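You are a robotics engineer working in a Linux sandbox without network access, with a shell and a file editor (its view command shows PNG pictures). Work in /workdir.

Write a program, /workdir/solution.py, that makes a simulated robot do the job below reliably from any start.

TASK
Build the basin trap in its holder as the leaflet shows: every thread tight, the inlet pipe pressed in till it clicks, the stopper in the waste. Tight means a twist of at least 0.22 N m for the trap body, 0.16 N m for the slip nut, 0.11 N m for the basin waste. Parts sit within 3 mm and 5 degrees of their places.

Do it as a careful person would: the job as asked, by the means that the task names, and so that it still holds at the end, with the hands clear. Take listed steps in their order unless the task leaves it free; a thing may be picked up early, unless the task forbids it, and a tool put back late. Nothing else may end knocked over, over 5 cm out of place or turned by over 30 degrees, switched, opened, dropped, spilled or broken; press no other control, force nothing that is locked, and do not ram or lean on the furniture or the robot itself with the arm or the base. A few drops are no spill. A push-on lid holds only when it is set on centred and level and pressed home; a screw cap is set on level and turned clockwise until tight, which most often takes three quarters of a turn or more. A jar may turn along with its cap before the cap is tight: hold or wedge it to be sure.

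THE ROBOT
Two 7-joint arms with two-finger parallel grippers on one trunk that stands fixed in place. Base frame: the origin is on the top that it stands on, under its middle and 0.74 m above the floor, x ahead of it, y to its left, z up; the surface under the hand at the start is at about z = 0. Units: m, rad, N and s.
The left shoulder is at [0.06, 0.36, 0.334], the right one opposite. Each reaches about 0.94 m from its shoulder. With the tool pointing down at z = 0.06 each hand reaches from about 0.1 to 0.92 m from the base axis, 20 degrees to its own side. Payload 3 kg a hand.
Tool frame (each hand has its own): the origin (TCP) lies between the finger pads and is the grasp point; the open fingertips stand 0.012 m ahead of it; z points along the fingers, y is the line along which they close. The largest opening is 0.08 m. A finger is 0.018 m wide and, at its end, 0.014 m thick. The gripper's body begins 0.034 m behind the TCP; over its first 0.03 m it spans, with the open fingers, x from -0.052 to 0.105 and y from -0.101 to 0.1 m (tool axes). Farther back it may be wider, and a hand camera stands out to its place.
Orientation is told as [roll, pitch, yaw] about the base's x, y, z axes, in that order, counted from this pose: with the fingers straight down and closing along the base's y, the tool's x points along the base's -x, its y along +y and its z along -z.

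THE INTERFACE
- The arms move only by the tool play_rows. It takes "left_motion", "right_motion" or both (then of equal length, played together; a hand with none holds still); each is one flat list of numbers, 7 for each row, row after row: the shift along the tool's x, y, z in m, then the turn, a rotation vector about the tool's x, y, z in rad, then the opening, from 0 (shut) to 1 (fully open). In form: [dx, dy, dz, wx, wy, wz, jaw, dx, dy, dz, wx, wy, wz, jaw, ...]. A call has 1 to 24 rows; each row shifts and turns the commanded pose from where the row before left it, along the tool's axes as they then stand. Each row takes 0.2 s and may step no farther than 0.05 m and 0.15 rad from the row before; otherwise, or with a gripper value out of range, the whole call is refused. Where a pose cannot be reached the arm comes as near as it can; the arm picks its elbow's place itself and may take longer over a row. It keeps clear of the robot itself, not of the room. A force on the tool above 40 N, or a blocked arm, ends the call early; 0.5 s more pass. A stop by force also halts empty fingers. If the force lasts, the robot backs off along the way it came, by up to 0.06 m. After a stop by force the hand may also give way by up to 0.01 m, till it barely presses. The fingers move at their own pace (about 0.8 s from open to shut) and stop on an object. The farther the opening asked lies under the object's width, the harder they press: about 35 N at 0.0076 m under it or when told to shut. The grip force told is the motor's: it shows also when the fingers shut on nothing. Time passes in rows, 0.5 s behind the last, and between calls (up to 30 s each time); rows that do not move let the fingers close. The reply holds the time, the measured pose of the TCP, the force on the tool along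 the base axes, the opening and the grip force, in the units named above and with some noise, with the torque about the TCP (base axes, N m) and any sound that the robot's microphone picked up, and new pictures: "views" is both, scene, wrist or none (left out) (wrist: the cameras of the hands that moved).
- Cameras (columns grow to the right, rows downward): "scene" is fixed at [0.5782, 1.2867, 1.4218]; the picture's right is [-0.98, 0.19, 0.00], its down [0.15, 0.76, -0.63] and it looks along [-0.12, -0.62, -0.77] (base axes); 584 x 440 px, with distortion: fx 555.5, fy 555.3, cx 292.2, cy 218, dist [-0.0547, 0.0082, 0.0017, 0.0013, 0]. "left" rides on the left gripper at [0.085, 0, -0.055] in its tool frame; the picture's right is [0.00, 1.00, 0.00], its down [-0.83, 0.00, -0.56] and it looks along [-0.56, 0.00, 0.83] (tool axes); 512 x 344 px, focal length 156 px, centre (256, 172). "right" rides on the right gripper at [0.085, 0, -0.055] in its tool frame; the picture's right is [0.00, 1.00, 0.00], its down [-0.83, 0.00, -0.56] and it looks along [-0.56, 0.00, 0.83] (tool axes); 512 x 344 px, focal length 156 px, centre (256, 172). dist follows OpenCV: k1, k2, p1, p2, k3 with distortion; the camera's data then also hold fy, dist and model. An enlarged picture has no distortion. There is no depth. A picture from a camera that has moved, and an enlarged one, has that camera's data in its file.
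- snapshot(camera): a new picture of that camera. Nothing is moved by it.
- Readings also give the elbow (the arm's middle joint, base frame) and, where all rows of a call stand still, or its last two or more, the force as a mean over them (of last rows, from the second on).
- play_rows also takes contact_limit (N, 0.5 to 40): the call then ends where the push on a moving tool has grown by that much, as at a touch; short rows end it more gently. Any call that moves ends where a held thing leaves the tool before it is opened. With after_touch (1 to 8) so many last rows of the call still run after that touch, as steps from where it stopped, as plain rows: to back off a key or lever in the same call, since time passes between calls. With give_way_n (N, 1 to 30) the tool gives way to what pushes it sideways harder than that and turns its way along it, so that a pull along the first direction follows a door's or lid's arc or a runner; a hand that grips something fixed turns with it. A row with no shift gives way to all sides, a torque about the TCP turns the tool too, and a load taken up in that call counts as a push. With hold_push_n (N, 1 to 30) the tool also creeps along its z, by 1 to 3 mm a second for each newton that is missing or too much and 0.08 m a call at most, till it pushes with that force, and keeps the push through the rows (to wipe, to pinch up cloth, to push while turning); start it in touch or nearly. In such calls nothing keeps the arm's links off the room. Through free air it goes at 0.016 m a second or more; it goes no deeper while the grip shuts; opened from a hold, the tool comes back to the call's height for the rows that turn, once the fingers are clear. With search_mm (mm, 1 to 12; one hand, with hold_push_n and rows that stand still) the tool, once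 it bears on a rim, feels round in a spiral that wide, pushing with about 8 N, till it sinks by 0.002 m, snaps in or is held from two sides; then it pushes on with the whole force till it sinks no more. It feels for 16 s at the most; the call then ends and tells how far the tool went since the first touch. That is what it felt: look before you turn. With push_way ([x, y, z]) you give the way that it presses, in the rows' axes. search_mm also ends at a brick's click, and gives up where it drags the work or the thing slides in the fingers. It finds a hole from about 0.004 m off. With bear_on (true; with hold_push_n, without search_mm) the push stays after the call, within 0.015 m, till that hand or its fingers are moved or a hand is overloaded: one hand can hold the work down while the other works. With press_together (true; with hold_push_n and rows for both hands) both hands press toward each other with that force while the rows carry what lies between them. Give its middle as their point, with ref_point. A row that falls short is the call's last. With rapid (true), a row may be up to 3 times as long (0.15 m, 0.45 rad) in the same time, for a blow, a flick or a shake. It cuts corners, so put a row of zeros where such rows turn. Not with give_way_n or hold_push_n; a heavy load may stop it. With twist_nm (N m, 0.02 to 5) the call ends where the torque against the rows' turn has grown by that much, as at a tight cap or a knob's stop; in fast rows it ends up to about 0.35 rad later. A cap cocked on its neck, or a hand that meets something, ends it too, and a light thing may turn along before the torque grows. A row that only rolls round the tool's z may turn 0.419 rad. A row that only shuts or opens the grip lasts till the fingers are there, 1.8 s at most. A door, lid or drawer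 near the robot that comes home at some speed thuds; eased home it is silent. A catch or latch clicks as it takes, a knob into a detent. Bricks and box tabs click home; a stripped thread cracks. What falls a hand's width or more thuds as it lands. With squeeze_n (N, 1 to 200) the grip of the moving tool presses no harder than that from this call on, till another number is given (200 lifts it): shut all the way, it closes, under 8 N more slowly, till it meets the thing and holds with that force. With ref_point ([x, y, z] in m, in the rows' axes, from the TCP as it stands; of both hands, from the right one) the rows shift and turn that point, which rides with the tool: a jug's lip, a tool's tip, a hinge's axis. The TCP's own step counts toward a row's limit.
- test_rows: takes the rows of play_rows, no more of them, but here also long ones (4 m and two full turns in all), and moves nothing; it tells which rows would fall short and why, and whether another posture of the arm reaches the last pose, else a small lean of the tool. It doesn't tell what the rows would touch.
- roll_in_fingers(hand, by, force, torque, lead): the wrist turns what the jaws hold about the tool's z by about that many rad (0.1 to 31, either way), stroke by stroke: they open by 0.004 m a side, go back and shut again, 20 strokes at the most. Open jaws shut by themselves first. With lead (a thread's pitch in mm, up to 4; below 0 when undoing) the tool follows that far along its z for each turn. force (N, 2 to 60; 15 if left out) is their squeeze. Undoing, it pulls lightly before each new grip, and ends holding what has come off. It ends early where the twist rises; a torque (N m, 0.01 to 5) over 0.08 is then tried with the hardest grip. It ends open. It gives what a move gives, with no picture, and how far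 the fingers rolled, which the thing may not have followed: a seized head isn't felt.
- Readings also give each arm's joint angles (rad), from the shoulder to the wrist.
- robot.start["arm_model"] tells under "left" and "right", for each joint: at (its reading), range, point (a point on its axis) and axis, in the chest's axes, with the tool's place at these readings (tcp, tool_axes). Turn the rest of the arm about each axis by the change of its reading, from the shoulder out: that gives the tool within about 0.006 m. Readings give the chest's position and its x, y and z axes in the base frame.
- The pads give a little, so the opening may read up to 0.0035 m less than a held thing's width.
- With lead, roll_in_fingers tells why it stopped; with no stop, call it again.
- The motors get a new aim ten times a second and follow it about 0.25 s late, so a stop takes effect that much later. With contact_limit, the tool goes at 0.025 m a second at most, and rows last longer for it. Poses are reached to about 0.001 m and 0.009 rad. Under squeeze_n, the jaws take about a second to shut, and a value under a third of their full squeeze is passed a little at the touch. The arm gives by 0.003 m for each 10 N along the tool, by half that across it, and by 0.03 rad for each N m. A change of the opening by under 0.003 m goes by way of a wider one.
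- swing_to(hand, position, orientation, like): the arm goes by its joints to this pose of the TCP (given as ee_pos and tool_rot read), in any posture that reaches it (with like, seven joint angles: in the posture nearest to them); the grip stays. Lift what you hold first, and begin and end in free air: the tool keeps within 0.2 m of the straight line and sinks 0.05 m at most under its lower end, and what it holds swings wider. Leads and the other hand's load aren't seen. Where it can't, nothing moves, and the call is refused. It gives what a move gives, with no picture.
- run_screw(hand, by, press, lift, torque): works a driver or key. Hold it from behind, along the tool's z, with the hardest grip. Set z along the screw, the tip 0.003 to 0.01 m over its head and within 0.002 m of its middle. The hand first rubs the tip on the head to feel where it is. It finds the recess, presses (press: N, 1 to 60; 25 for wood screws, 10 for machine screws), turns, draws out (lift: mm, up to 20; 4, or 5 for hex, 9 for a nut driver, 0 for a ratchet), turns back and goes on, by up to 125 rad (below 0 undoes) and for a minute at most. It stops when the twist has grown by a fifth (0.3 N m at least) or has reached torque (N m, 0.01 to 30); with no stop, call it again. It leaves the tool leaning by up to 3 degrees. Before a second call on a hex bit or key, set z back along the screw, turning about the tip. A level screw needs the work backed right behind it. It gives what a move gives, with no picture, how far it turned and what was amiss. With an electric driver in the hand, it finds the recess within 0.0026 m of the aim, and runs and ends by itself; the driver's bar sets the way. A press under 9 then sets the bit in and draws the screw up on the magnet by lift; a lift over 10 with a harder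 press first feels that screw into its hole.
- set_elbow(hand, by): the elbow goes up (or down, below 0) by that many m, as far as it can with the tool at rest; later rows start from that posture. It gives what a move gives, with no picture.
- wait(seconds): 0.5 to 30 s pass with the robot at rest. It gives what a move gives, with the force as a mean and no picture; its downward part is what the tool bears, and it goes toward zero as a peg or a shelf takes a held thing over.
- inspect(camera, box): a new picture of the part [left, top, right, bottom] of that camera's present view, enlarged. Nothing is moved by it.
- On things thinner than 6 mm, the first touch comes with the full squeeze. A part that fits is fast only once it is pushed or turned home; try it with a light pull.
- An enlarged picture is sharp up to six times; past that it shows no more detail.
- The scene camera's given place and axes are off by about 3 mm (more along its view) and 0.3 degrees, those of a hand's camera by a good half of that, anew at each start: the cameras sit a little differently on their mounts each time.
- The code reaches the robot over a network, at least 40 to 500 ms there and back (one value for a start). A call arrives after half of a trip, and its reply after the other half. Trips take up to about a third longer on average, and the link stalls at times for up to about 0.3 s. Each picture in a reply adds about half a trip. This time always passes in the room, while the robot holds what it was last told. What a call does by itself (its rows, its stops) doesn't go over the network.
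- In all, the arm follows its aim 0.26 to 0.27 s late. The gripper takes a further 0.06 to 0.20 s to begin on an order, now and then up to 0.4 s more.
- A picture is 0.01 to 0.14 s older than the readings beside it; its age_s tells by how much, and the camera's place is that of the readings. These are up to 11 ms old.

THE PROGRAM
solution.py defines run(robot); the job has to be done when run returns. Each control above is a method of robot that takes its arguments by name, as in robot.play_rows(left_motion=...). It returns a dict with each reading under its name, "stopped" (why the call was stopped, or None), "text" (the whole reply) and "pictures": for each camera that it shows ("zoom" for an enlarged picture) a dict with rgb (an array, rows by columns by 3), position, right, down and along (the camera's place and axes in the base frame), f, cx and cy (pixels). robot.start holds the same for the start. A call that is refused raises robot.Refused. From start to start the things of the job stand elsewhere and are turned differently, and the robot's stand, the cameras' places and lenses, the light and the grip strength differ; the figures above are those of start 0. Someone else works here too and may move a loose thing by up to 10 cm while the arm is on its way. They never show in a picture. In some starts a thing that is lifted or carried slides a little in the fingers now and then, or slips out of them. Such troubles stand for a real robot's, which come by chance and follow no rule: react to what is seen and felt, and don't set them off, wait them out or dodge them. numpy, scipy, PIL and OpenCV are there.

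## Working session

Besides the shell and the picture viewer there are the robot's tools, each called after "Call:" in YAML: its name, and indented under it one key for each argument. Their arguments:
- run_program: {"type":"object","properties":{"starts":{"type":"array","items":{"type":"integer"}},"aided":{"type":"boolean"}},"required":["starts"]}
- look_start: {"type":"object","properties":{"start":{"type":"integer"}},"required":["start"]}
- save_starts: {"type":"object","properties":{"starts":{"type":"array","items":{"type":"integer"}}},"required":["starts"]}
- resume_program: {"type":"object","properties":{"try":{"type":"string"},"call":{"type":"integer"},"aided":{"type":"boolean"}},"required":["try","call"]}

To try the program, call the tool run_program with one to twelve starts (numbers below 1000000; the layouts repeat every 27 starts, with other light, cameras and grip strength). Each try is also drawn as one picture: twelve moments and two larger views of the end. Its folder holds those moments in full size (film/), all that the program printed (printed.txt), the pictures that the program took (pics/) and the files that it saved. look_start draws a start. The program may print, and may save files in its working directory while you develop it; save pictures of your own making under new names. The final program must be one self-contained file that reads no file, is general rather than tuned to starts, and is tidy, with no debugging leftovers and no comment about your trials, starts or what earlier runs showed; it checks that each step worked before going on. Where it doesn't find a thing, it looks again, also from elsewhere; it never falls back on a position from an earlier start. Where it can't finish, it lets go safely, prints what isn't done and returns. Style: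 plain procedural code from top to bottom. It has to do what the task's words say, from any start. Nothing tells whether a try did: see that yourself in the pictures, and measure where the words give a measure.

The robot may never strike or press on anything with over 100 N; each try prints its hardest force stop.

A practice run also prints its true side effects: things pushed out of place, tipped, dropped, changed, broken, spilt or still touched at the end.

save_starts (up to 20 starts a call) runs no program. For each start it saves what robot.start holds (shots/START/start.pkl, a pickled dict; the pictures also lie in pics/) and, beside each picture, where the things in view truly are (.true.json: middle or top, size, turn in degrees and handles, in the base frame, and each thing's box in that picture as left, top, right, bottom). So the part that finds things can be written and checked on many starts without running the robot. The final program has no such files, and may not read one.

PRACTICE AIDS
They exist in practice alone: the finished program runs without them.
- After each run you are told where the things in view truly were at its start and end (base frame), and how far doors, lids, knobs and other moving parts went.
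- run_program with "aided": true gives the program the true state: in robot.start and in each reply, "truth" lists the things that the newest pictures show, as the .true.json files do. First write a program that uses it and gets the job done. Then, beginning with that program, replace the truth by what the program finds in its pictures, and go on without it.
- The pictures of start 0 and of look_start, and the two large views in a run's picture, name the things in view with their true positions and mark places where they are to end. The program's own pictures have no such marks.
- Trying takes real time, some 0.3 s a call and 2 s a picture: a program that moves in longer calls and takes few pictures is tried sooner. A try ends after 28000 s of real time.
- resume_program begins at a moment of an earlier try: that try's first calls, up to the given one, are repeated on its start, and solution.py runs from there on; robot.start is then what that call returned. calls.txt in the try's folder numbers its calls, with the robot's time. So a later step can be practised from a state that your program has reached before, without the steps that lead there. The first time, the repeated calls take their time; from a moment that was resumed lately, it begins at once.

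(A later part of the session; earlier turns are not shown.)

```bash
cd /workdir && cat src/40_see.py src/45_fit.py
```

```text
# ---------------------------------------------------------------- pictures

def view_of(hand, picture):
    """A picture with its camera's data and the places of the arms when it was taken."""
    return dict(hand=hand, place=np.array(picture['position']), rgb=np.array(picture['rgb'], np.float32),
                axes=np.array([picture['right'], picture['down'], picture['along']]).T, f=picture['f'],
                middle=np.array([picture['cx'], picture['cy']]) - 0.5, readings=S['now'])


def camera(view, error=None):
    """The true place and axes of a view's camera, given how it sits on its mount."""
    error = S['mount error'][view['hand']] if error is None else error
    return view['place'] + view['axes'] @ error[:3], view['axes'] @ turned(error[3:])


def project(view, points, error=None):
    place, axes = camera(view, error)
    local = (points - place) @ axes
    return local[..., :2] / np.maximum(local[..., 2:], 1e-3) * view['f'] + view['middle']


def in_picture(view, pixels, border=1):
    return ((pixels > border) & (pixels < np.array(view['rgb'].shape[1::-1]) - 1 - border)).all(-1)


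def sample(image, pixels):
    """The image's values at rows of places between pixels; zero outside."""
    flat = np.asarray(pixels, np.float32).reshape(-1, 2)
    padded = np.resize(flat, (len(flat) // 1024 + 1, 1024, 2))
    values = cv2.remap(image, padded, None, cv2.INTER_LINEAR).reshape(-1, *image.shape[2:])
    return values[:len(flat)].reshape(pixels.shape[:-1] + image.shape[2:])


def present_view(hand):
    """The wide view that the hand's camera has now, without a picture."""
    (tcp, axes), view = pose(hand), S['lens'][hand]
    return dict(view, place=tcp + axes @ view['place'], axes=axes @ view['axes'])


def snapshot(hand):
    return view_of(hand, call('snapshot', camera=hand)['pictures'][hand])


def enlarge(hand, box):
    return view_of(hand, call('inspect', camera=hand, box=[int(v) for v in box])['pictures']['zoom'])


def close_up(hand, points):
    """An enlarged picture that shows all of the points."""
    view = present_view(hand)
    pixels, size = project(view, points), np.array(view['rgb'].shape[1::-1])
    half = size * np.clip((np.ptp(pixels, axis=0) / size).max(), 1 / 6, 1) / 2
    middle = np.clip((pixels.min(0) + pixels.max(0)) / 2, half, size - half)
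    return enlarge(hand, [*(middle - half), *(middle + half)])


def cage(name, foot, axes, margin):
    """Points that enclose a part with a margin."""
    around = heading(np.linspace(0, 2 * np.pi, 12, endpoint=False)) * (PARTS[name]['radius'] + margin)
    return foot + np.vstack([around, around + PARTS[name]['height'] * UP]) @ axes.T


def hidden_by_robot(view, points, swell=0.004):
    """Which of the points lie behind the robot's arms, feet or mast as the view's camera sees them."""
    eye, readings = camera(view)[0], view['readings']
    balls = [robot_balls(hand, readings[hand + '_joint angles'], readings[hand + '_opening']) for hand in HANDS]
    middles = np.vstack([STAND_BALLS[:, :3]] + [ball[0][0] for ball in balls]) - eye
    radii = np.concatenate([STAND_BALLS[:, 3]] + [ball[1] for ball in balls]) + swell
    keep = np.linalg.norm(middles, axis=1) > radii + 0.01
    rays = points - eye
    length = np.linalg.norm(rays, axis=1, keepdims=True)
    along = rays / length @ middles[keep].T
    nearest = np.clip(along, 0, length)
    return ((middles[keep] ** 2).sum(1) - 2 * nearest * along + nearest ** 2 < radii[keep] ** 2).any(1)


def ramp(value, low, high):
    return np.clip((value - low) / (high - low), 0, 1).astype(np.float32)


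def colour_classes(rgb):
    """How much each pixel looks like each kind of thing, in a picture balanced on the table's colour."""
    total = rgb.sum(-1) + 12
    red, green, blue = np.moveaxis(rgb, -1, 0)
    blueness, greenness, light = (blue - red) / total, (2 * green - red - blue) / total, total / 234
    plain = ramp(np.abs(greenness), 0.14, 0.08)
    table = ramp(blueness, 0.10, 0.16) * plain * ramp(light, 0.22, 0.36)
    groove = light / cv2.morphologyEx(light, cv2.MORPH_CLOSE, np.ones((9, 9)))
    grey = ramp(blueness, 0.16, 0.1) * ramp(blueness, -0.09, -0.04) * plain
    return dict(
        table=table, pale=grey * ramp(light, 0.3, 0.5),
        chrome=np.maximum(1 - table, ramp(light, 1.4, 1.8)) * ramp(blueness, -0.2, -0.12) * plain,
        teal=ramp(greenness, 0.07, 0.14) * ramp(blueness, 0.05, 0.12),
        black=np.maximum(ramp(light, 0.7, 0.5) * grey, ramp(groove, 0.85, 0.6) * plain * ramp(blueness, 0.16, 0.1)),
        red=ramp(greenness, -0.07, -0.16) * ramp(blueness, -0.1, -0.2),
        blue=ramp(blueness, 0.22, 0.28) * ramp(greenness, 0.04, -0.02),
        wood=ramp(blueness, -0.03, -0.08) * ramp(greenness, -0.14, -0.08))


# ---------------------------------------------------------------- measuring by edges

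def edge_field(view, blur=0.0):
    """Products of the picture's slopes, from which follows how sharp an edge is in any direction."""
    if 'field' not in view:
        smooth = cv2.GaussianBlur(np.sqrt(view['rgb'] + 4), (0, 0), 0.9)
        across, down = cv2.Sobel(smooth, -1, 1, 0, ksize=1), cv2.Sobel(smooth, -1, 0, 1, ksize=1)
        view['field'] = np.dstack([(a * b).sum(-1) for a, b in ((across, across), (across, down), (down, down))])
    return cv2.GaussianBlur(view['field'], (0, 0), blur) if blur else view['field']


def sharpness(field, pixels, normals):
    """How much more the picture changes along the normals than across them."""
    xx, xy, yy = np.moveaxis(sample(field, pixels), -1, 0)
    x, y = normals[..., 0], normals[..., 1]
    return np.sqrt(np.maximum((xx - yy) * (x * x - y * y) + 4 * xy * x * y, 0))


def hidden_by_part(name, points, eye):
    """Which points lie behind a part; the points and the eye are given in the part's frame."""
    part = PARTS[name]
    if 'section' not in part:
        section = cv2.fillPoly(np.zeros((480, 140), np.uint8), [np.int32(np.round(part['outline'] * 4000)) + 1], 1)
        part['section'] = cv2.erode(np.column_stack([section[:, 1], section[:, 1:]]), np.ones((3, 3), np.uint8))
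    rays = points[:, None] + np.arange(0.0015, 0.15, 0.0008)[:, None] * unit(eye - points)[:, None]
    hidden = sample(part['section'], np.dstack([np.hypot(rays[..., 0], rays[..., 1]), rays[..., 2]]) * 4000 + 1) > 0
    if name == 'trap body':
        for near, far, radius in OUTLET + [0.0003, -0.0003, -0.0003]:
            hidden |= ((rays[..., 0] > near) & (rays[..., 0] < far)
                       & (np.hypot(rays[..., 1], rays[..., 2] - OUTLET_HEIGHT) < radius))
    return hidden.any(1)


def outlet_lines(eye):
    """Points on the rims and the contour of the trap body's outlet, with their directions."""
    axis, eye = np.eye(3)[0], eye - OUTLET_HEIGHT * UP
    around = np.roll(heading(np.linspace(0, 2 * np.pi, 40, endpoint=False)), 1, -1)
    points = [reach * axis + OUTLET[1, 2] * around for reach in OUTLET[1, :2]]
    directions = [np.cross(axis, around)] * 2
    for near, far, radius in OUTLET:
        for side in (1, -1):
            angle = np.arctan2(eye[2], eye[1]) + side * np.arccos(min(radius / np.hypot(*eye[1:]), 1))
            points.append(np.linspace(near, far, 8)[1:-1, None] * axis + radius * np.roll(heading(angle), 1))
            directions.append(np.tile(axis, (6, 1)))
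    return np.vstack(points) + OUTLET_HEIGHT * UP, np.vstack(directions)


def hex_lines(eye):
    """Points on the lower edges of the cup's hex foot that face the eye, with their directions."""
    outward = np.repeat(heading(np.arange(6) * np.pi / 3), 12, 0)
    along = np.cross(UP, outward)
    points = HEX_FOOT * (outward + np.tile(np.linspace(-0.5, 0.5, 12), 6)[:, None] * along)
    facing = ((eye - points) * outward).sum(1) > 0
    return points[facing], along[facing]


def round_lines(name, eye):
    """Points on the rims and the contour of a turned part, with their directions."""
    outline, around = PARTS[name]['outline'], heading(np.linspace(0, 2 * np.pi, 72, endpoint=False))
    points = [radius * around + height * UP for radius, height in PARTS[name]['rims']]
    directions = [np.cross(UP, around)] * len(points)
    distance, facing = np.hypot(*eye[:2]), bearing(eye)
    for low, high in zip(outline, outline[1:]):
        if high[1] - low[1] > 0.012 and abs(high[0] - low[0]) < 0.0004 and distance > 1.3 * low[0]:
            wall = np.linspace(low, high, int((high[1] - low[1]) / 0.003))[1:-1]
            for side in (1, -1):
                points.append(wall[:, :1] * heading(facing + side * np.arccos(low[0] / distance)) + wall[:, 1:] * UP)
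                directions.append(np.tile(UP, (len(wall), 1)))
    return np.vstack(points), np.vstack(directions)


def holder_lines():
    """Points on the upper edges of the holder's socket and plate, with their directions."""
    corners = heading(np.radians(np.arange(30, 391, 60))) / np.cos(np.pi / 6)
    rings = [corners * apothem + HOLDER_TOP * UP for apothem in HOLDER_HEXAGONS]
    rings.append(np.array([(1, 1, 1), (-1, 1, 1), (-1, -1, 1), (1, -1, 1), (1, 1, 1)]) * HOLDER_PLATE)
    sides = [(a, b) for ring in rings for a, b in zip(ring, ring[1:])]
    return (np.vstack([np.linspace(a, b, 16)[1:-1] for a, b in sides]),
            np.vstack([np.tile(unit(b - a), (14, 1)) for a, b in sides]))


def hidden_by_others(name, points, eye):
    """Which points of a thing lie behind the other parts near it."""
    hidden = np.zeros(len(points), bool)
    for other, thing in S['things'].items():
        if other != name and len(points) and np.linalg.norm(thing['foot'][:2] - points[0, :2]) < 0.12:
            inward = np.linalg.inv(thing['axes']).T
            hidden |= hidden_by_part(other, (points - thing['foot']) @ inward, (eye - thing['foot']) @ inward)
    return hidden


def seen_lines(view, name, foot, axes, lines=None):
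    """The points of a thing's lines that nothing hides in a view, in its own frame, and their normals there."""
    eye = camera(view)[0]
    if name == 'holder':
        local, directions = holder_lines()
    else:
        own_eye = np.linalg.solve(axes, eye - foot)
        local, directions = lines(own_eye) if lines else round_lines(name, own_eye)
        seen = ~hidden_by_part(name, local, own_eye)
        local, directions = local[seen], directions[seen]
    points = foot + local @ axes.T
    pixels = project(view, points)
    seen = in_picture(view, pixels, 3) & ~hidden_by_robot(view, points, 0.0) & ~hidden_by_others(name, points, eye)
    along = unit(project(view, points + 1e-4 * directions @ axes.T) - pixels + 1e-9)
    return local[seen], (along[:, ::-1] * [-1, 1])[seen]


def seek(views, name, foot, axes, reach):
    """The place within reach along the base axes at which a thing's lines lie best on edges, and how well."""
    lines = [seen_lines(view, name, foot, axes) for view in views]
    step = max(np.linalg.norm(reach) / 16, 0.0005)
    offsets = np.stack(np.meshgrid(*[np.arange(-int(r / step), int(r / step) + 1) * step for r in reach]), -1)
    feet = foot + offsets.reshape(-1, 3)
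    scores = np.zeros(len(feet))
    for view, (local, normals) in zip(views, lines):
        blur = 0.3 * step * view['f'] / np.linalg.norm(foot - view['place'])
        pixels = project(view, feet[:, None] + local[::2] @ axes.T)
        scores += np.tanh(sharpness(edge_field(view, blur), pixels, normals[::2]) / 0.5).sum(1)
    return feet[scores.argmax()], scores.max() / max(sum(len(local[::2]) for local, _ in lines), 20)


def nearest_edges(view, pixels, normals, reach):
    """How far along the normals the best near edge lies from each pixel, and how much to trust it."""
    offsets, rows = np.arange(-reach - 0.5, reach + 0.6, 0.5), np.arange(len(pixels))
    sharp = sharpness(edge_field(view, 0.6), pixels[:, None] + offsets[:, None] * normals[:, None], normals[:, None])
    peaks = (sharp[:, 1:-1] >= sharp[:, 2:]) & (sharp[:, 1:-1] >= sharp[:, :-2])
    best = np.argmax(peaks * sharp[:, 1:-1] * np.exp(-0.5 * (offsets[1:-1] / reach) ** 2), 1)
    window = np.clip(best[:, None] + 1 + np.arange(-4, 5), 0, len(offsets) - 1)
    top = sharp[rows, best + 1]
    mass = np.maximum(sharp[rows[:, None], window] - 0.75 * top[:, None], 0) + 1e-9
    return (mass * offsets[window]).sum(1) / mass.sum(1), peaks[rows, best] * ramp(top, 0.08, 0.5)


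def fit(views, name, foot, axes, spread, reaches=(6, 4, 3, 3), about=None):
    """Adjust a thing's pose to the views' edges.

    Spread tells how far to trust, in this order: its place and its turn (in the frame given as about, else at its
    foot along the base axes), its width, and the place and the turn of the camera on its mount.
    Gives the foot, the axes, the mount's error and the share of the thing's lines that edges bear out.
    """
    error, spread = S['mount error'][views[0]['hand']], np.pad(spread, (0, 13 - len(spread)))
    free, change = np.eye(13)[spread > 0], np.zeros(13)
    origin, frame = about or (foot, np.eye(3))

    def posed(change):
        turn = turned(frame @ change[3:6])
        return origin + frame @ change[:3] + turn @ (foot - origin), turn @ axes

    def pixels(change, view, local):
        place, turn = posed(change)
        return project(view, place + (local + change[6] * local * [1, 1, 0]) @ turn.T, error + change[7:])

    for reach in reaches:
        slopes, offsets, trust = [], [], []
        for view in views:
            local, normals = seen_lines(view, name, *posed(change))
            here = pixels(change, view, local)
            offset, weight = nearest_edges(view, here, normals, reach)
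            slopes.append([((pixels(change + 1e-6 * one, view, local) - here) * normals).sum(1) / 1e-6 for one in free])
            offsets.append(offset)
            trust.append(weight)
        slopes, offsets, trust = np.hstack(slopes).T, np.hstack(offsets), np.hstack(trust)
        move, stiffness = np.zeros(len(free)), (free @ spread) ** -2.0
        for _ in range(6):
            weight = trust / (1 + ((offsets - slopes @ move) / (reach / 4)) ** 2) / 9
            move = np.linalg.solve(slopes.T @ (slopes * weight[:, None]) + np.diag(stiffness),
                                   slopes.T @ (weight * offsets) - stiffness * (free @ change))
        change = change + move @ free
    borne_out = (np.sqrt(trust) * (np.abs(offsets - slopes @ move) < 1.5)).sum() / max(len(trust), 40)
    return *posed(change), error + change[7:], borne_out


def best_turn(views, name, lines, reach):
    """Turn a part about its own axis, within reach, to where the lines lie best on edges; gives how well they do."""
    thing, scores = S['things'][name], []
    turns = np.arange(-reach, reach, np.radians(1 if reach < 1 else 3))
    fields = [edge_field(view, 1.5) for view in views]
    for turn in turns:
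        axes, total, count = thing['axes'] @ turned(turn * UP), 0, 15
        for view, field in zip(views, fields):
            local, normals = seen_lines(view, name, thing['foot'], axes, lines)
            total += np.tanh(sharpness(field, project(view, thing['foot'] + local @ axes.T), normals) / 0.5).sum()
            count += len(local)
        scores.append(total / count)
    offsets = wrap(turns - turns[np.argmax(scores)], 2 * reach)
    weight = np.maximum(np.array(scores) - 0.8 * max(scores), 1e-9) * (np.abs(offsets) < 0.15)
    thing['axes'] = thing['axes'] @ turned((turns[np.argmax(scores)] + weight @ offsets / weight.sum()) * UP)
    return max(scores)


def ring_match(view, name, likeness, foot, axes):
    """How much of a ring in this pose has its colour in the view."""
    outline, around = PARTS[name]['outline'], heading(np.linspace(0, 2 * np.pi, 30, endpoint=False))
    inset = outline.mean(0) + 0.6 * (outline - outline.mean(0))
    points = foot + np.vstack([radius * around + height * UP for radius, height in inset]) @ axes.T
    points = points[~hidden_by_others(name, points, camera(view)[0])]
    return sample(likeness, project(view, points)).sum() / max(len(points), 20)
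```

```bash
cd /workdir && cat src/47_find.py src/50_plan.py
```

```text
# ---------------------------------------------------------------- finding things on the table

MAP_CORNER, MAP_STEP, MAP_SIZE = np.array([-0.15, -0.6]), 0.0015, (800, 1000)


def map_points(every):
    x, y = np.meshgrid(np.arange(0, MAP_SIZE[0], every), np.arange(0, MAP_SIZE[1], every))
    return np.dstack([np.dstack([x, y]) * MAP_STEP + MAP_CORNER, 0 * x])


def table_map(views):
    """Views from one place, the widest first, laid out on the table's plane."""
    points, eye = map_points(1), camera(views[0])[0]
    rgb, seen = np.zeros(points.shape, np.float32), np.zeros(points.shape[:2], bool)
    for view in views:
        pixels = project(view, points)
        inside = in_picture(view, pixels)
        rgb[inside], seen = sample(view['rgb'], pixels[inside]), seen | inside
    coarse = map_points(4)
    hidden = hidden_by_robot(views[0], coarse.reshape(-1, 3)).reshape(coarse.shape[:2])
    seen &= cv2.resize(hidden.astype(np.float32), MAP_SIZE) < 0.5
    seen &= np.linalg.norm(points[..., :2] - eye[:2], axis=-1) < 2.2 * eye[2]
    near = rgb[seen & (np.linalg.norm(points[..., :2] - [0.3, 0.1], axis=-1) < 0.5)][::7]
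    blueness = (near[:, 2] - near[:, 0]) / (near.sum(1) + 12)
    table = np.median(near[blueness >= np.percentile(blueness, 85) - 0.06], axis=0)
    balance = S['balance'].setdefault(views[0]['hand'], np.float32(TABLE_COLOUR / table))
    return dict(colour_classes(cv2.GaussianBlur(rgb, (0, 0), 0.6) * balance), eye=eye, seen=np.float32(seen),
                views=views)


def on_map(chart, layer, points):
    """A layer's values where the camera sees these points in space."""
    eye = chart['eye']
    scale = eye[2] / np.maximum(eye[2] - points[..., 2:], 1e-3)
    return sample(chart[layer], (eye[:2] + (points[..., :2] - eye[:2]) * scale - MAP_CORNER) / MAP_STEP)


def mask_solids(chart):
    """Mark as unseen what lies behind the leaflet or the trap, or beyond the table."""
    coarse, eye = map_points(4), chart['eye']
    hidden = np.zeros(coarse.shape[:2], bool)
    for height in np.arange(0, min(LEAFLET_HEIGHT, eye[2]), 0.01):
        points = coarse + (eye - coarse) * height / eye[2]
        if 'leaflet' in S['solids']:
            planes = S['solids']['leaflet']
            hidden |= (points @ planes[:, :3].T - planes[:, 3]).max(-1) < 0.003
        if S['built'] and height < trap_top():
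            hidden |= np.linalg.norm(points[..., :2] - S['holder'][:2], axis=-1) < 0.031
    if S['table'] is not None:
        hidden |= (coarse @ S['table'][:, :3].T - S['table'][:, 3]).max(-1) > 0
    chart['seen'] *= cv2.resize(hidden.astype(np.float32), MAP_SIZE) < 0.5


def placed(local, poses):
    """Points of a thing in the base frame, for rows of its x, y and yaw."""
    along = heading(poses[:, 2:3])
    return (poses[:, None] * [1, 1, 0] + local[:, :1] * along + local[:, 1:2] * np.cross(UP, along)
            + local[:, 2:] * UP)


def find_flat_thing(charts, colour, inside, outside, filling, yaws, coarse):
    """The x, y and yaw at which points inside a border have the colour and points outside it the table's."""
    def score(poses, spread):
        total = weight = filled = room = 0
        for chart in charts:
            inner, outer = placed(inside(spread), poses), placed(outside(spread), poses)
            seen = on_map(chart, 'seen', inner) * on_map(chart, 'seen', outer)
            total = total + (seen * on_map(chart, colour, inner) * on_map(chart, 'table', outer)).sum(1)
            weight = weight + seen.sum(1)
            middle = placed(filling, poses)
            seen = on_map(chart, 'seen', middle)
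            filled, room = filled + (seen * on_map(chart, colour, middle)).sum(1), room + seen.sum(1)
        return total / (weight + 0.2 * len(inside(spread))) * filled / (room + 1)

    spots = map_points(int(coarse / MAP_STEP)).reshape(-1, 3)
    spots = spots[np.max([on_map(chart, 'seen', spots) * on_map(chart, colour, spots) for chart in charts], 0) > 0.3]
    spots = spots[np.linalg.norm(spots, axis=1) < 0.85]
    if not len(spots):
        return np.zeros(3), 0.0
    scores = np.array([score(spots + yaw * UP, coarse) for yaw in yaws])
    turn, spot = np.unravel_index(scores.argmax(), scores.shape)
    best, steps = spots[spot] + yaws[turn] * UP, np.array([coarse, coarse, yaws[1] - yaws[0]])
    grid = np.mgrid[-4:5, -4:5, -4:5].reshape(3, -1).T / 4
    for share in (1.5, 0.7, 0.3):
        poses = best + grid * steps * share
        scores = score(poses, max(0.004, coarse * share / 3))
        top = scores > 0.98 * scores.max()
        best = poses[top].mean(0) if top.any() else best
    return best, scores.max()


def find_slab(charts, colour, size):
    """The place of a rectangular slab."""
    side = np.linspace(-0.8, 0.8, 6)
    border = np.array([(s, e) for e in (-1, 1) for s in side] + [(e, s) for e in (-1, 1) for s in side])
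    outward = np.pad(np.trunc(border), ((0, 0), (0, 1)))
    border = np.column_stack([border * size[:2], np.full(len(border), size[2] / 2)])
    return find_flat_thing(charts, colour, lambda spread: border - spread * outward,
                           lambda spread: border + (spread + 0.003) * outward, border * [0.5, 0.6, 2],
                           np.radians(np.arange(0, 180, 7.5)), 0.009)


def find_leaflet(charts):
    """The leaflet's faces as planes; its pose is that of the middle of its foot, with y to the back."""
    half, slope = LEAFLET_WIDTH / 2, unit(np.array([0, LEAFLET_LEAN, LEAFLET_HEIGHT]))
    across, rise = np.eye(3)[0], np.linspace(0.01, 0.16, 5)
    border = np.array([x * across for x in np.linspace(-0.9, 0.9, 10) * half]
                      + [e * half * across + r * slope for e in (-1, 1) for r in rise])
    inward = np.array([slope] * 10 + [across] * 5 + [-across] * 5)
    outward = np.array([[0, -1, 0]] * 10 + [-across] * 5 + [across] * 5)
    filling = np.array([x * half * across + r * slope for x in (-.8, -.3, .3, .8) for r in (0.04, 0.12, 0.2)])
    shifted = np.array([0, -0.02, 0])
    place, score = find_flat_thing(charts, 'pale', lambda spread: border + spread * inward + shifted,
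                                   lambda spread: border + spread * outward + shifted, filling + shifted,
                                   np.radians(np.arange(0, 360, 7.5)), 0.024)
    x = heading(place[2])
    y, foot = np.cross(UP, x), placed(shifted[None], place[None])[0, 0]
    front = slope[1] * UP - slope[2] * y
    return np.array([[*x, x @ foot + half], [*-x, half - x @ foot], [*y, y @ foot + LEAFLET_DEPTH],
                     [*UP, LEAFLET_HEIGHT], [*front, front @ foot]]), score


def find_table(charts):
    """The table's edges as outward normals and distances, the far one first; they are square with the holder."""
    across = heading(S['holder'][2] + np.pi / 2)
    away = across * np.sign(across @ S['solids']['leaflet'][2, :3])
    sides = heading(bearing(away) + np.arange(4) * np.pi / 2)
    points = map_points(4)
    table = np.max([on_map(chart, 'seen', points) * on_map(chart, 'table', points) for chart in charts], 0) > 0.8
    table = cv2.morphologyEx(table.astype(np.uint8), cv2.MORPH_OPEN, np.ones((5, 5))) > 0
    return np.column_stack([sides, np.percentile(points[table] @ sides.T, 99.8, axis=0)])


def outline_score(chart, name, feet):
    """How well an upright part with its foot at these places matches its colour's outline, and how much is seen."""
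    part, eye = PARTS[name], chart['eye']
    corners = part['outline'][cv2.convexHull(np.float32(part['outline']), returnPoints=False)[:, 0]]
    around = heading(np.linspace(0, 2 * np.pi, 20, endpoint=False))[:, :2]
    scale = eye[2] / (eye[2] - feet[:, 2:] - corners[:, 1])
    reach = ((feet[:, :2] - eye[:2]) @ around.T)[..., None] + corners[:, 0]
    outermost = (reach * scale[:, None]).argmax(-1)
    scale = np.take_along_axis(scale, outermost, 1)[..., None]
    border = eye[:2] + (feet[:, None, :2] - eye[:2] + corners[outermost, :1] * around) * scale

    def layer(kind, outward):
        return sample(chart[kind], (border + outward * around - MAP_CORNER) / MAP_STEP)

    seen = layer('seen', 0.003) * layer('seen', -0.003)
    match = layer(part['colour'], -0.0022) * (1 - layer(part['colour'], 0.003))
    return (seen * match).mean(1), seen.mean(1)


def rest_height(name, places):
    """How high the foot of a part lies at these places: seals rest on the ribs of their board."""
    if name not in SEALS or S['board'] is None:
        return np.zeros(len(places))
    along = heading(S['board'][2])[:2]
    local = (places[:, :2] - S['board'][:2]) @ np.array([along, [-along[1], along[0]]]).T
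    return np.where((np.abs(local) < BOARD[:2]).all(1), RIB_TOP, 0.0)


def outline_candidates(charts, name, count=4):
    """The few places where a part's outline fits best."""
    part, feet = PARTS[name], map_points(2)
    near = np.zeros(feet.shape[:2], np.float32)
    for chart in charts:
        size = int(2 * part['radius'] / MAP_STEP) | 1
        chart['near'] = cv2.blur(chart[part['colour']] * chart['seen'], (size, size))
        near = np.maximum(near, on_map(chart, 'near', feet + part['height'] / 2 * UP))
    likely = (near > (0.08 if name in SEALS else 0.25)) & (np.linalg.norm(feet, axis=-1) < 0.95)
    if not likely.any():
        return []
    feet[likely, 2] = rest_height(name, feet[likely])
    match, weight = np.zeros_like(near), np.zeros_like(near)
    for chart in charts:
        one = np.zeros_like(near)
        one[likely], seen = outline_score(chart, name, feet[likely])
        match += (one + cv2.dilate(one, np.ones((3, 3)))) / 2
        weight[likely] += seen
    score, found = match * likely / np.maximum(weight + 0.1, 0.8), []
    while len(found) < count and score.max() > 0.15:
        best = np.unravel_index(score.argmax(), score.shape)
        found.append((feet[best].copy(), float(score[best])))
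        score[np.linalg.norm(feet[..., :2] - feet[best][:2], axis=-1) < 0.03] = 0
    return found


def sharpest_views(charts, point):
    """Of each chart that sees a point, the view that shows it best."""
    return [max(chart['views'], key=lambda view: (in_picture(view, project(view, point), 30), view['f']))
            for chart in charts if on_map(chart, 'seen', point) > 0.5]


def find_parts(charts, names):
    """Give each of these parts the free place at which its outline and its edges fit best, if there is one."""
    found = []
    for name in names:
        for foot, score in outline_candidates(charts, name):
            views, fits = sharpest_views(charts, foot + PARTS[name]['height'] / 2 * UP), []
            for view in views:
                near = seek([view], name, foot, np.eye(3), (0.008, 0.008, 0))[0]
                fits.append(fit([view], name, near, np.eye(3), [0.003, 0.003], (3, 3)))
            if fits:
                found.append((score + np.mean([one[3] for one in fits]), name, max(fits, key=lambda one: one[3])[0],
                              views))
    for score, name, foot, views in sorted(found, key=lambda one: -one[0]):
        taken = any(np.linalg.norm(thing['foot'][:2] - foot[:2]) < 0.03 for thing in S['things'].values())
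        if score > 1.0 and name not in S['things'] and not taken:
            S['things'][name] = dict(foot=foot, axes=np.eye(3))
            if name == 'trap body':
                best_turn(views, name, outlet_lines, np.pi)


# ---------------------------------------------------------------- planning

def obstacles():
    """Upright cylinders that stand for the things on the table: name, then x, y, radius and top."""
    found = []
    if S['holder'] is not None:
        found += [('holder', (*S['holder'][:2], 0.078, 0.012)), ('holder', (*S['holder'][:2], 0.04, HOLDER_TOP))]
    if S['board'] is not None:
        along = heading(S['board'][2])[:2]
        found += [('board', (*(S['board'][:2] + s * along), 0.048, RIB_TOP)) for s in np.linspace(-0.08, 0.08, 5)]
    for name, thing in S['things'].items():
        if name != S['held']:
            part, axis = PARTS[name], thing['axes'][:, 2]
            middle, lean = thing['foot'] + axis * part['height'] / 2, np.hypot(*axis[:2])
            top = middle[2] + abs(axis[2]) * part['height'] / 2 + lean * part['radius']
            found.append((name, (*middle[:2], np.hypot(part['radius'], lean * part['height'] / 2), top)))
            if name == 'trap body':
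                outlet = thing['foot'] + thing['axes'] @ [0.038, 0, OUTLET_HEIGHT]
                found.append(('outlet', (*outlet[:2], 0.026, outlet[2] + OUTLET[1, 2])))
    return found


def trap_top():
    return max([HOLDER_TOP] + [S['things'][name]['foot'][2] + PARTS[name]['height'] for name in S['built']])


def plan_column(hand, low, rise, axes, opening, skip=(), way=None, tries=6):
    """The ways, best first, in which a tool with any of these axes can draw back from a place, or from one each."""
    index, q = postures(hand, low, axes, tries)
    if not len(q):
        return []
    low, axes = np.broadcast_to(low, (len(axes), 3))[index], axes[index]
    track, gap, good = [], np.ones(len(q)), np.ones(len(q), bool)
    for distance in np.linspace(0, rise, int(rise / 0.03) + 2):
        q, done = inverse(hand, low + distance * (-axes[:, :, 2] if way is None else way), axes, q, rounds=8)
        track.append(q)
        gap, good = np.minimum(gap, clearance(hand, q, opening, skip=skip, alone=True)), good & done
    cost = np.maximum(awkwardness(hand, track[0]), awkwardness(hand, q)) + 1500 * np.maximum(0.04 - gap, 0) ** 2
    return [dict(hand=hand, cost=cost[i], index=index[i], axes=axes[i], track=np.array(track)[:, i], opening=opening)
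            for i in np.argsort(cost) if good[i] and gap[i] > 0]


def cheapest(plans, what):
    if not plans:
        raise Trouble('no arm can reach ' + what)
    return min(plans, key=lambda plan: plan['cost'])


def wide_opening(name):
    """An opening that clears a part where it is gripped."""
    return 2 * PARTS[name]['radius'] + 0.011 if name in SEALS else min(STEPS[name]['width'] + 0.025, FULL_OPENING)


def placing_axes(name, hold, free=False):
    """Tool axes that stand a held part upright, and turned as the holder or the leaflet asks unless free."""
    tilt = np.cross(hold[1][:, 2], -UP)
    size = np.arctan2(np.linalg.norm(tilt), -hold[1][2, 2])
    level = turned(unit(tilt) * size) if size > 0.03 else np.eye(3)
    front, yaws = TOOL_DOWN @ level @ hold[1][:, 0], YAWS
    if name == 'trap cup' and not free:
        yaws = S['holder'][2] + np.arange(6) * np.pi / 3 - bearing(front)
    if name == 'trap body' and not free:
        yaws = np.array([bearing(S['table'][3]) + TURN_TO_TIGHT - bearing(front)])
    return tool_axes(yaws) @ level


def plan_over_trap(hand, name, foot_in_hand, axes):
    """Ways to lower a held part from above the trap to its place."""
    rest = np.append(S['holder'][:2], trap_top() if name in SEALS else STEPS[name]['seat'])
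    return plan_column(hand, rest - axes @ foot_in_hand, trap_top() + (0.03 if name in SEALS else 0.022) - rest[2],
                       axes, wide_opening(name), S['built'] + ['holder', 'outlet'], UP)


def plan_grasp(name):
    """The best hand and way to take a part from where it stands, given that this hand must also set it on."""
    thing, grip = S['things'][name], STEPS[name]['grip']
    on_rib = name in SEALS and thing['foot'][2] > RIB_TOP / 2
    along_board = S['board'][2] + np.pi / 2 + np.array([[0], [np.pi]]) if on_rib else 0
    choices = [(YAWS, max(grip, FINGERTIP + 0.001), lean) for lean in (0, 0.3, -0.3)]
    if on_rib:
        aslant = np.array([0, -0.2, 0.2] if name in SOFT_SEALS else [0, -0.3, 0.3, -0.6, 0.6, -0.9, 0.9])
        choices = [((along_board + aslant).ravel(), grip, lean) for lean in (0, 0.3, -0.3)] + choices
    for yaws, grip, lean in choices:
        axes, plans = tool_axes(yaws) @ turned([0, lean, 0]), []
        for hand in HANDS:
            grasps = plan_column(hand, thing['foot'] + grip * UP, PARTS[name]['height'] + 0.05 - grip, axes,
                                 wide_opening(name), (name, 'outlet' if name == 'trap body' else 'board' * on_rib))
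            hold = -grip * axes[0][2], axes[0].T
            over = plan_over_trap(hand, name, hold[0], placing_axes(name, hold, free=True)) if grasps else []
            for plan in grasps if over else []:
                plan['cost'] += over[0]['cost'] + 0.15 * (hand != S['hand'])
                plan['cost'] += outlet_cost(plan, over) if name == 'trap body' else 0
                plans.append(dict(plan, grip=grip, busy=np.vstack([plan['track'][::-1], over[0]['track']])))
        if plans:
            break
    return cheapest(plans, 'the ' + name)


def outlet_cost(grasp, over):
    """What speaks against a grasp of the trap body: an outlet out of sight, or an awkward turn to set it on."""
    outlet = grasp['axes'].T @ S['things']['trap body']['axes']
    wanted = placing_axes('trap body', (None, outlet))[0]
    costs = [plan['cost'] for plan in over if plan['axes'][:, 1] @ wanted[:, 1] > 0.99]
    return 2 * (outlet[0, 0] - 0.3) ** 2 + min(costs + [over[0]['cost'] + 5]) - over[0]['cost']


def plan_steadying():
    """A way for one hand to hold the inlet pipe from the side, with one for the other to turn the waste above it."""
    inlet, inward = S['things']['inlet pipe']['foot'], heading(YAWS)
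    level = np.stack([np.tile(-UP, (len(YAWS), 1)), np.cross(UP, inward), inward], -1)
    neck = np.append(inlet[:2], STEADY_HEIGHT) - 0.003 * inward
    flange = np.append(inlet[:2], STEPS['basin waste']['seat'] + STEPS['basin waste']['grip'])
    swing = np.outer([-0.5, 0, 0.5], np.eye(7)[6]) * STROKE
    pairs = []
    for hand in HANDS:
        helper = other_hand(hand)
        turns = plan_column(hand, flange, 0.04, tool_axes(YAWS), FULL_OPENING, S['built'])
        for side in plan_column(helper, neck, 0.07, level, 0.06, S['built'], tries=16)[:40]:
            theirs, radii = robot_balls(helper, side['track'][0], 0.04)
            for turn in [one for one in turns if (one['index'] - side['index']) % (len(YAWS) // 2) == 0][:4]:
                busy = np.vstack([turn['track'][0] + swing, turn['track'][-1]])
                gap = ball_gap(*robot_balls(hand, busy, FULL_OPENING), theirs[0], radii).min()
                cost = side['cost'] + awkwardness(hand, busy).max() + 1500 * max(0.04 - gap, 0) ** 2
                pairs += [dict(cost=cost, side=side, turn=turn)] * int(gap > 0.012)
    return cheapest(pairs, 'the inlet pipe from the side')


def best_park(hand, busy):
    """The cost and posture of the other arm's best place to wait while this hand's arm takes the busy postures."""
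    other = other_hand(hand)
    parks = np.array([joints(other)] + [[swing, lift, 0, bend, 0, np.pi - lift - bend, -0.8]
                                        for swing in np.linspace(-2.7, 2.7, 28)
                                        for lift, bend in ((-0.1, 2.15), (-0.5, 2.4))])
    middles, radii = robot_balls(hand, busy, FULL_OPENING)
    gap = ball_gap(*robot_balls(other, parks, FULL_OPENING), middles.reshape(-1, 3), np.tile(radii, len(busy)))
    room = clearance(other, parks, FULL_OPENING, alone=True)
    distance = np.abs(parks - parks[0])[:, :6].max(1)
    cost = (400 * np.maximum(0.08 - gap, 0) ** 2 + 2000 * np.maximum(0.03 - room, 0) ** 2
            + 100 * ((gap < 0.016) | (room < 0.002)) + 0.04 * distance + 0.1 * (distance > 0)
            + 0.3 * np.maximum(parks[:, 0], 0))
    return cost.min(), parks[cost.argmin()]


def make_room(hand, busy):
    park = best_park(hand, np.vstack([busy, np.linspace(joints(hand), busy[0], 6)]))[1]
    if np.abs(park - joints(other_hand(hand))).max() > 0.01:
        travel(other_hand(hand), park)


def go_to_start(plan):
    """Bring a plan's hand to the far end of its way, with the other arm clear of it."""
    make_room(plan['hand'], plan.get('busy', plan['track'][::-1]))
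    travel(plan['hand'], plan['track'][-1])
```

```bash
cd /workdir && cat src/60_look.py
```

```text
# ---------------------------------------------------------------- looking round

SURVEY_POSES = {'left': ([0.42, 0.42, 0.45], -np.pi / 2), 'right': ([0.36, -0.16, 0.45], np.pi / 2)}
SURVEY_BOXES = ([86, 0, 266, 121], [246, 0, 426, 121], [86, 105, 266, 226], [246, 105, 426, 226])
LOOKOUTS = np.array([(x, y, 0) for x in (0.25, 0.55) for y in (-0.15, 0.15, 0.45)])
GOOD_FIT = 0.52


def wide_chart(hand):
    return table_map([snapshot(hand)] + [enlarge(hand, box) for box in SURVEY_BOXES])


def find_furniture(charts):
    """Find the leaflet, the holder, the table's edges and the board; tells whether the first two are plain to see."""
    S['solids']['leaflet'], leaflet_score = find_leaflet(charts)
    for chart in charts:
        mask_solids(chart)
    S['holder'], holder_score = find_slab(charts, 'pale', HOLDER_PLATE)
    if leaflet_score < 0.2 or holder_score < 0.5:
        return False
    S['table'] = find_table(charts)
    S['solids']['wall'] = -S['table'][:1]
    for chart in charts:
        mask_solids(chart)
    find_board(charts)
    return True


def find_board(charts):
    board, score = find_slab(charts, 'wood', BOARD)
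    if score > 0.3:
        S['board'] = board


def survey():
    """Raise both hands and find everything on the table from there; look again from the side if need be."""
    call('play_rows', **{hand + '_motion': [0, 0, (pose(hand)[0][2] - 0.44) / 6, 0, 0, 0, 1] * 6 for hand in HANDS})
    charts = []
    for aside in ([0, 0, 0], [0.08, -0.1, 0]):
        for hand, (place, yaw) in SURVEY_POSES.items():
            glide(hand, np.add(place, aside), tool_axes(yaw), stride=0.045)
        charts += [wide_chart(hand) for hand in HANDS]
        if find_furniture(charts):
            break
    else:
        raise Trouble('the holder or the leaflet is not to be seen')
    find_parts(charts, list(STEPS))
    for name in STEPS:
        if name not in S['things']:
            search(name, charts=charts)


def chart_over(spot):
    """A chart of the table round a spot, in a list that is empty if no hand can get above it."""
    for offset in [0 * UP, *(0.1 * heading(YAWS[::6]))]:
        plans = [plan for hand in HANDS
                 for plan in plan_column(hand, spot * [1, 1, 0] + offset + 0.33 * UP, 0, tool_axes(YAWS[::2]), 0.08)]
        if plans:
            break
    else:
        return []
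    for plan in plans:
        plan['cost'] += 0.3 * (plan['hand'] != S['hand']) + S['random'].uniform(0, 0.3)
    plan = cheapest(plans, 'a place to look from')
    go_to_start(plan)
    hand, around = plan['hand'], spot * [1, 1, 0] + 0.16 * heading(YAWS)
    chart = table_map([snapshot(hand), close_up(hand, around)])
    mask_solids(chart)
    return [chart]


def search(name, near=None, charts=()):
    """Look for a part from above: twice round where it was last known, then all over the table."""
    charts = list(charts)
    spots = list(LOOKOUTS) if near is None else [near, near, *sorted(LOOKOUTS, key=lambda s: np.linalg.norm(s - near))]
    for spot in spots:
        charts = charts[-3:] + chart_over(spot)
        if name in SEALS and charts:
            find_board(charts)
        find_parts(charts, [name] if charts else [])
        if name in S['things']:
            return


def calibrate(hand):
    """Learn from three views of the holder how the hand's camera sits, and where this arm finds the socket."""
    middle, views = np.append(S['holder'][:2], 0), []
    for height in (0.062, 0.1, 0.15):
        plans = plan_column(hand, middle + height * UP, 0.01, tool_axes(YAWS), FULL_OPENING)
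        for _ in range(3):
            if plans:
                plan = min(plans, key=lambda one: one['cost'] + 0.1 * np.abs(one['track'][0] - joints(hand)).max())
                go_to_start(plan)
                views.append(close_up(hand, middle + 0.065 * heading(YAWS)))
                plans = [one for one in plans if one['axes'][:, 1] @ plan['axes'][:, 1] < 0.3]
        if len(views) >= 3:
            foot, axes, error, quality = fit(views, 'holder', middle, turned(S['holder'][2] * UP),
                                             [0.004, 0.004, 0, 0, 0, 0.03, 0] + [0.003] * 3 + [0.004] * 3,
                                             (24, 16, 10, 6, 4, 3, 3))
            if quality > GOOD_FIT:
                S['holder'], S['mount error'][hand] = np.append(foot[:2], bearing(axes[:, 0])), error
                S['socket'][hand] = foot
                return
    raise Trouble('the %s camera cannot measure the holder' % hand)


def measure_on_table(hand, name):
    """Measure a part from just above it; tells whether it is there."""
    thing = S['things'][name]
    view = close_up(hand, cage(name, thing['foot'], thing['axes'], 0.03 if name == 'trap body' else 0.012))
    foot = seek([view], name, thing['foot'], thing['axes'], (0.01, 0.01, 0))[0]
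    thing['foot'], _, _, quality = fit([view], name, foot, thing['axes'], [0.003, 0.003, 0, 0, 0, 0, 0.007])
    if name == 'trap body' and quality > GOOD_FIT:
        best_turn([view], name, outlet_lines, np.pi)
    return quality > GOOD_FIT


def held_pose(hand):
    """The held part, with its pose brought up to date."""
    (tcp, tool), thing = pose(hand), S['things'][S['held']]
    thing['foot'], thing['axes'] = tcp + tool @ S['hold'][0], tool @ S['hold'][1]
    return thing


def measure_hold(hand, view):
    """Measure how the held part sits in the fingers; if it is not where it was, see where it has slid to."""
    name, thing, (tcp, tool) = S['held'], held_pose(hand), pose(hand)
    width = 0.02 if name in SOFT_SEALS else 0.007
    best = fit([view], name, thing['foot'], thing['axes'], [0.0006, 0.0015, 0.002, 0.015, 0.03, 0, width],
               (10, 6, 4, 3, 3), (tcp, tool))
    if best[3] < GOOD_FIT:
        swings = [turned(lean * tool[:, 1]) for lean in np.arange(-0.35, 0.36, 0.07)]
        guesses = [seek([view], name, tcp + swing @ (thing['foot'] - tcp), swing @ thing['axes'], (0.004, 0.004, 0.012))
                   for swing in swings]
        for i in np.argsort([-guess[1] for guess in guesses])[:3]:
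            other = fit([view], name, guesses[i][0], swings[i] @ thing['axes'],
                        [0.001, 0.0015, 0.002, 0.02, 0.05, 0, width], (10, 6, 4, 3, 3), (tcp, tool))
            best = other if other[3] > best[3] + 0.05 else best
    if best[3] > GOOD_FIT - 0.1:
        thing['foot'], thing['axes'] = best[:2]
        if name == 'trap cup':
            best_turn([view], name, hex_lines, np.pi / 6)
        if name == 'trap body':
            best_turn([view], name, outlet_lines, 0.3)
        S['hold'] = tool.T @ (thing['foot'] - tcp), tool.T @ thing['axes']


def measure_guide(hand, view, name):
    """The middle of the trap's top, from where the part that guides the next one stands in the view."""
    if name == 'holder':
        return S['socket'][hand] + trap_top() * UP
    thing = S['things'][name]
    foot = seek([view], name, thing['foot'], thing['axes'], (0.003, 0.003, 0))[0]
    foot, axes, _, quality = fit([view], name, foot, thing['axes'], [0.002, 0.002, 0.0005, 0.01, 0.01, 0, 0.007])
    if quality > GOOD_FIT - 0.1:
        thing['foot'], thing['axes'] = np.append(foot[:2], STEPS[name]['seat']), axes
    return np.append((thing['foot'] + thing['axes'][:, 2] * PARTS[name]['height'])[:2], trap_top())


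def measure_on_trap(hand, name):
    """How far above its seat a part stands on the trap; None if it is not to be seen there."""
    thing, seat = S['things'][name], STEPS[name]['seat']
    axes, foot = turned(bearing(thing['axes'][:, 0]) * UP), np.append(thing['foot'][:2], seat + 0.003)
    view = close_up(hand, cage(name, foot, axes, 0.03 if name == 'trap body' else 0.012))
    foot = seek([view], name, foot, axes, (0.002, 0.002, 0.007))[0]
    foot, axes, _, quality = fit([view], name, foot, axes, [0.001, 0.001, 0.002, 0.02, 0.02, 0, 0.004])
    if quality < GOOD_FIT - 0.1:
        return None
    thing['foot'], thing['axes'] = np.append(foot[:2], seat), axes
    if name == 'trap body':
        best_turn([view], name, outlet_lines, np.pi)
    return foot[2] - seat + PARTS[name]['radius'] * np.hypot(*axes[:2, 2])


def ring_high_side(hand, name, rim):
    """Look at a ring on the trap: None if it is down, else the way in which it hangs highest on its guide's rim."""
    seat, radii = np.append(rim[:2], STEPS[name]['seat']), PARTS[name]['outline'][:, 0]
    view = close_up(hand, np.vstack([cage(name, foot, np.eye(3), 0.008) for foot in (seat, rim)]))
    likeness = colour_classes(cv2.GaussianBlur(view['rgb'], (0, 0), 1) * S['balance'][hand])[PARTS[name]['colour']]
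    down = max(ring_match(view, name, likeness, seat + aside + height * UP, np.eye(3))
               for aside in [0 * UP, *(0.001 * heading(YAWS[::4]))] for height in (0, 0.002, 0.005))
    if down > 0.85:
        return None
    hanging, angle = max(
        (ring_match(view, name, likeness, rim + (RIMS[name][0] - radius * np.cos(tilt)) * heading(angle)
                    - radius * np.sin(tilt) * UP, turned(tilt * np.cross(heading(angle), UP))), angle)
        for angle in YAWS for tilt in (0.05, 0.2, 0.32, 0.45) for radius in (radii.min(), radii.max()))
    if max(down, hanging) < 0.45:
        raise Missing('the %s is not on the trap' % name)
    return None if down > hanging else heading(angle)
```

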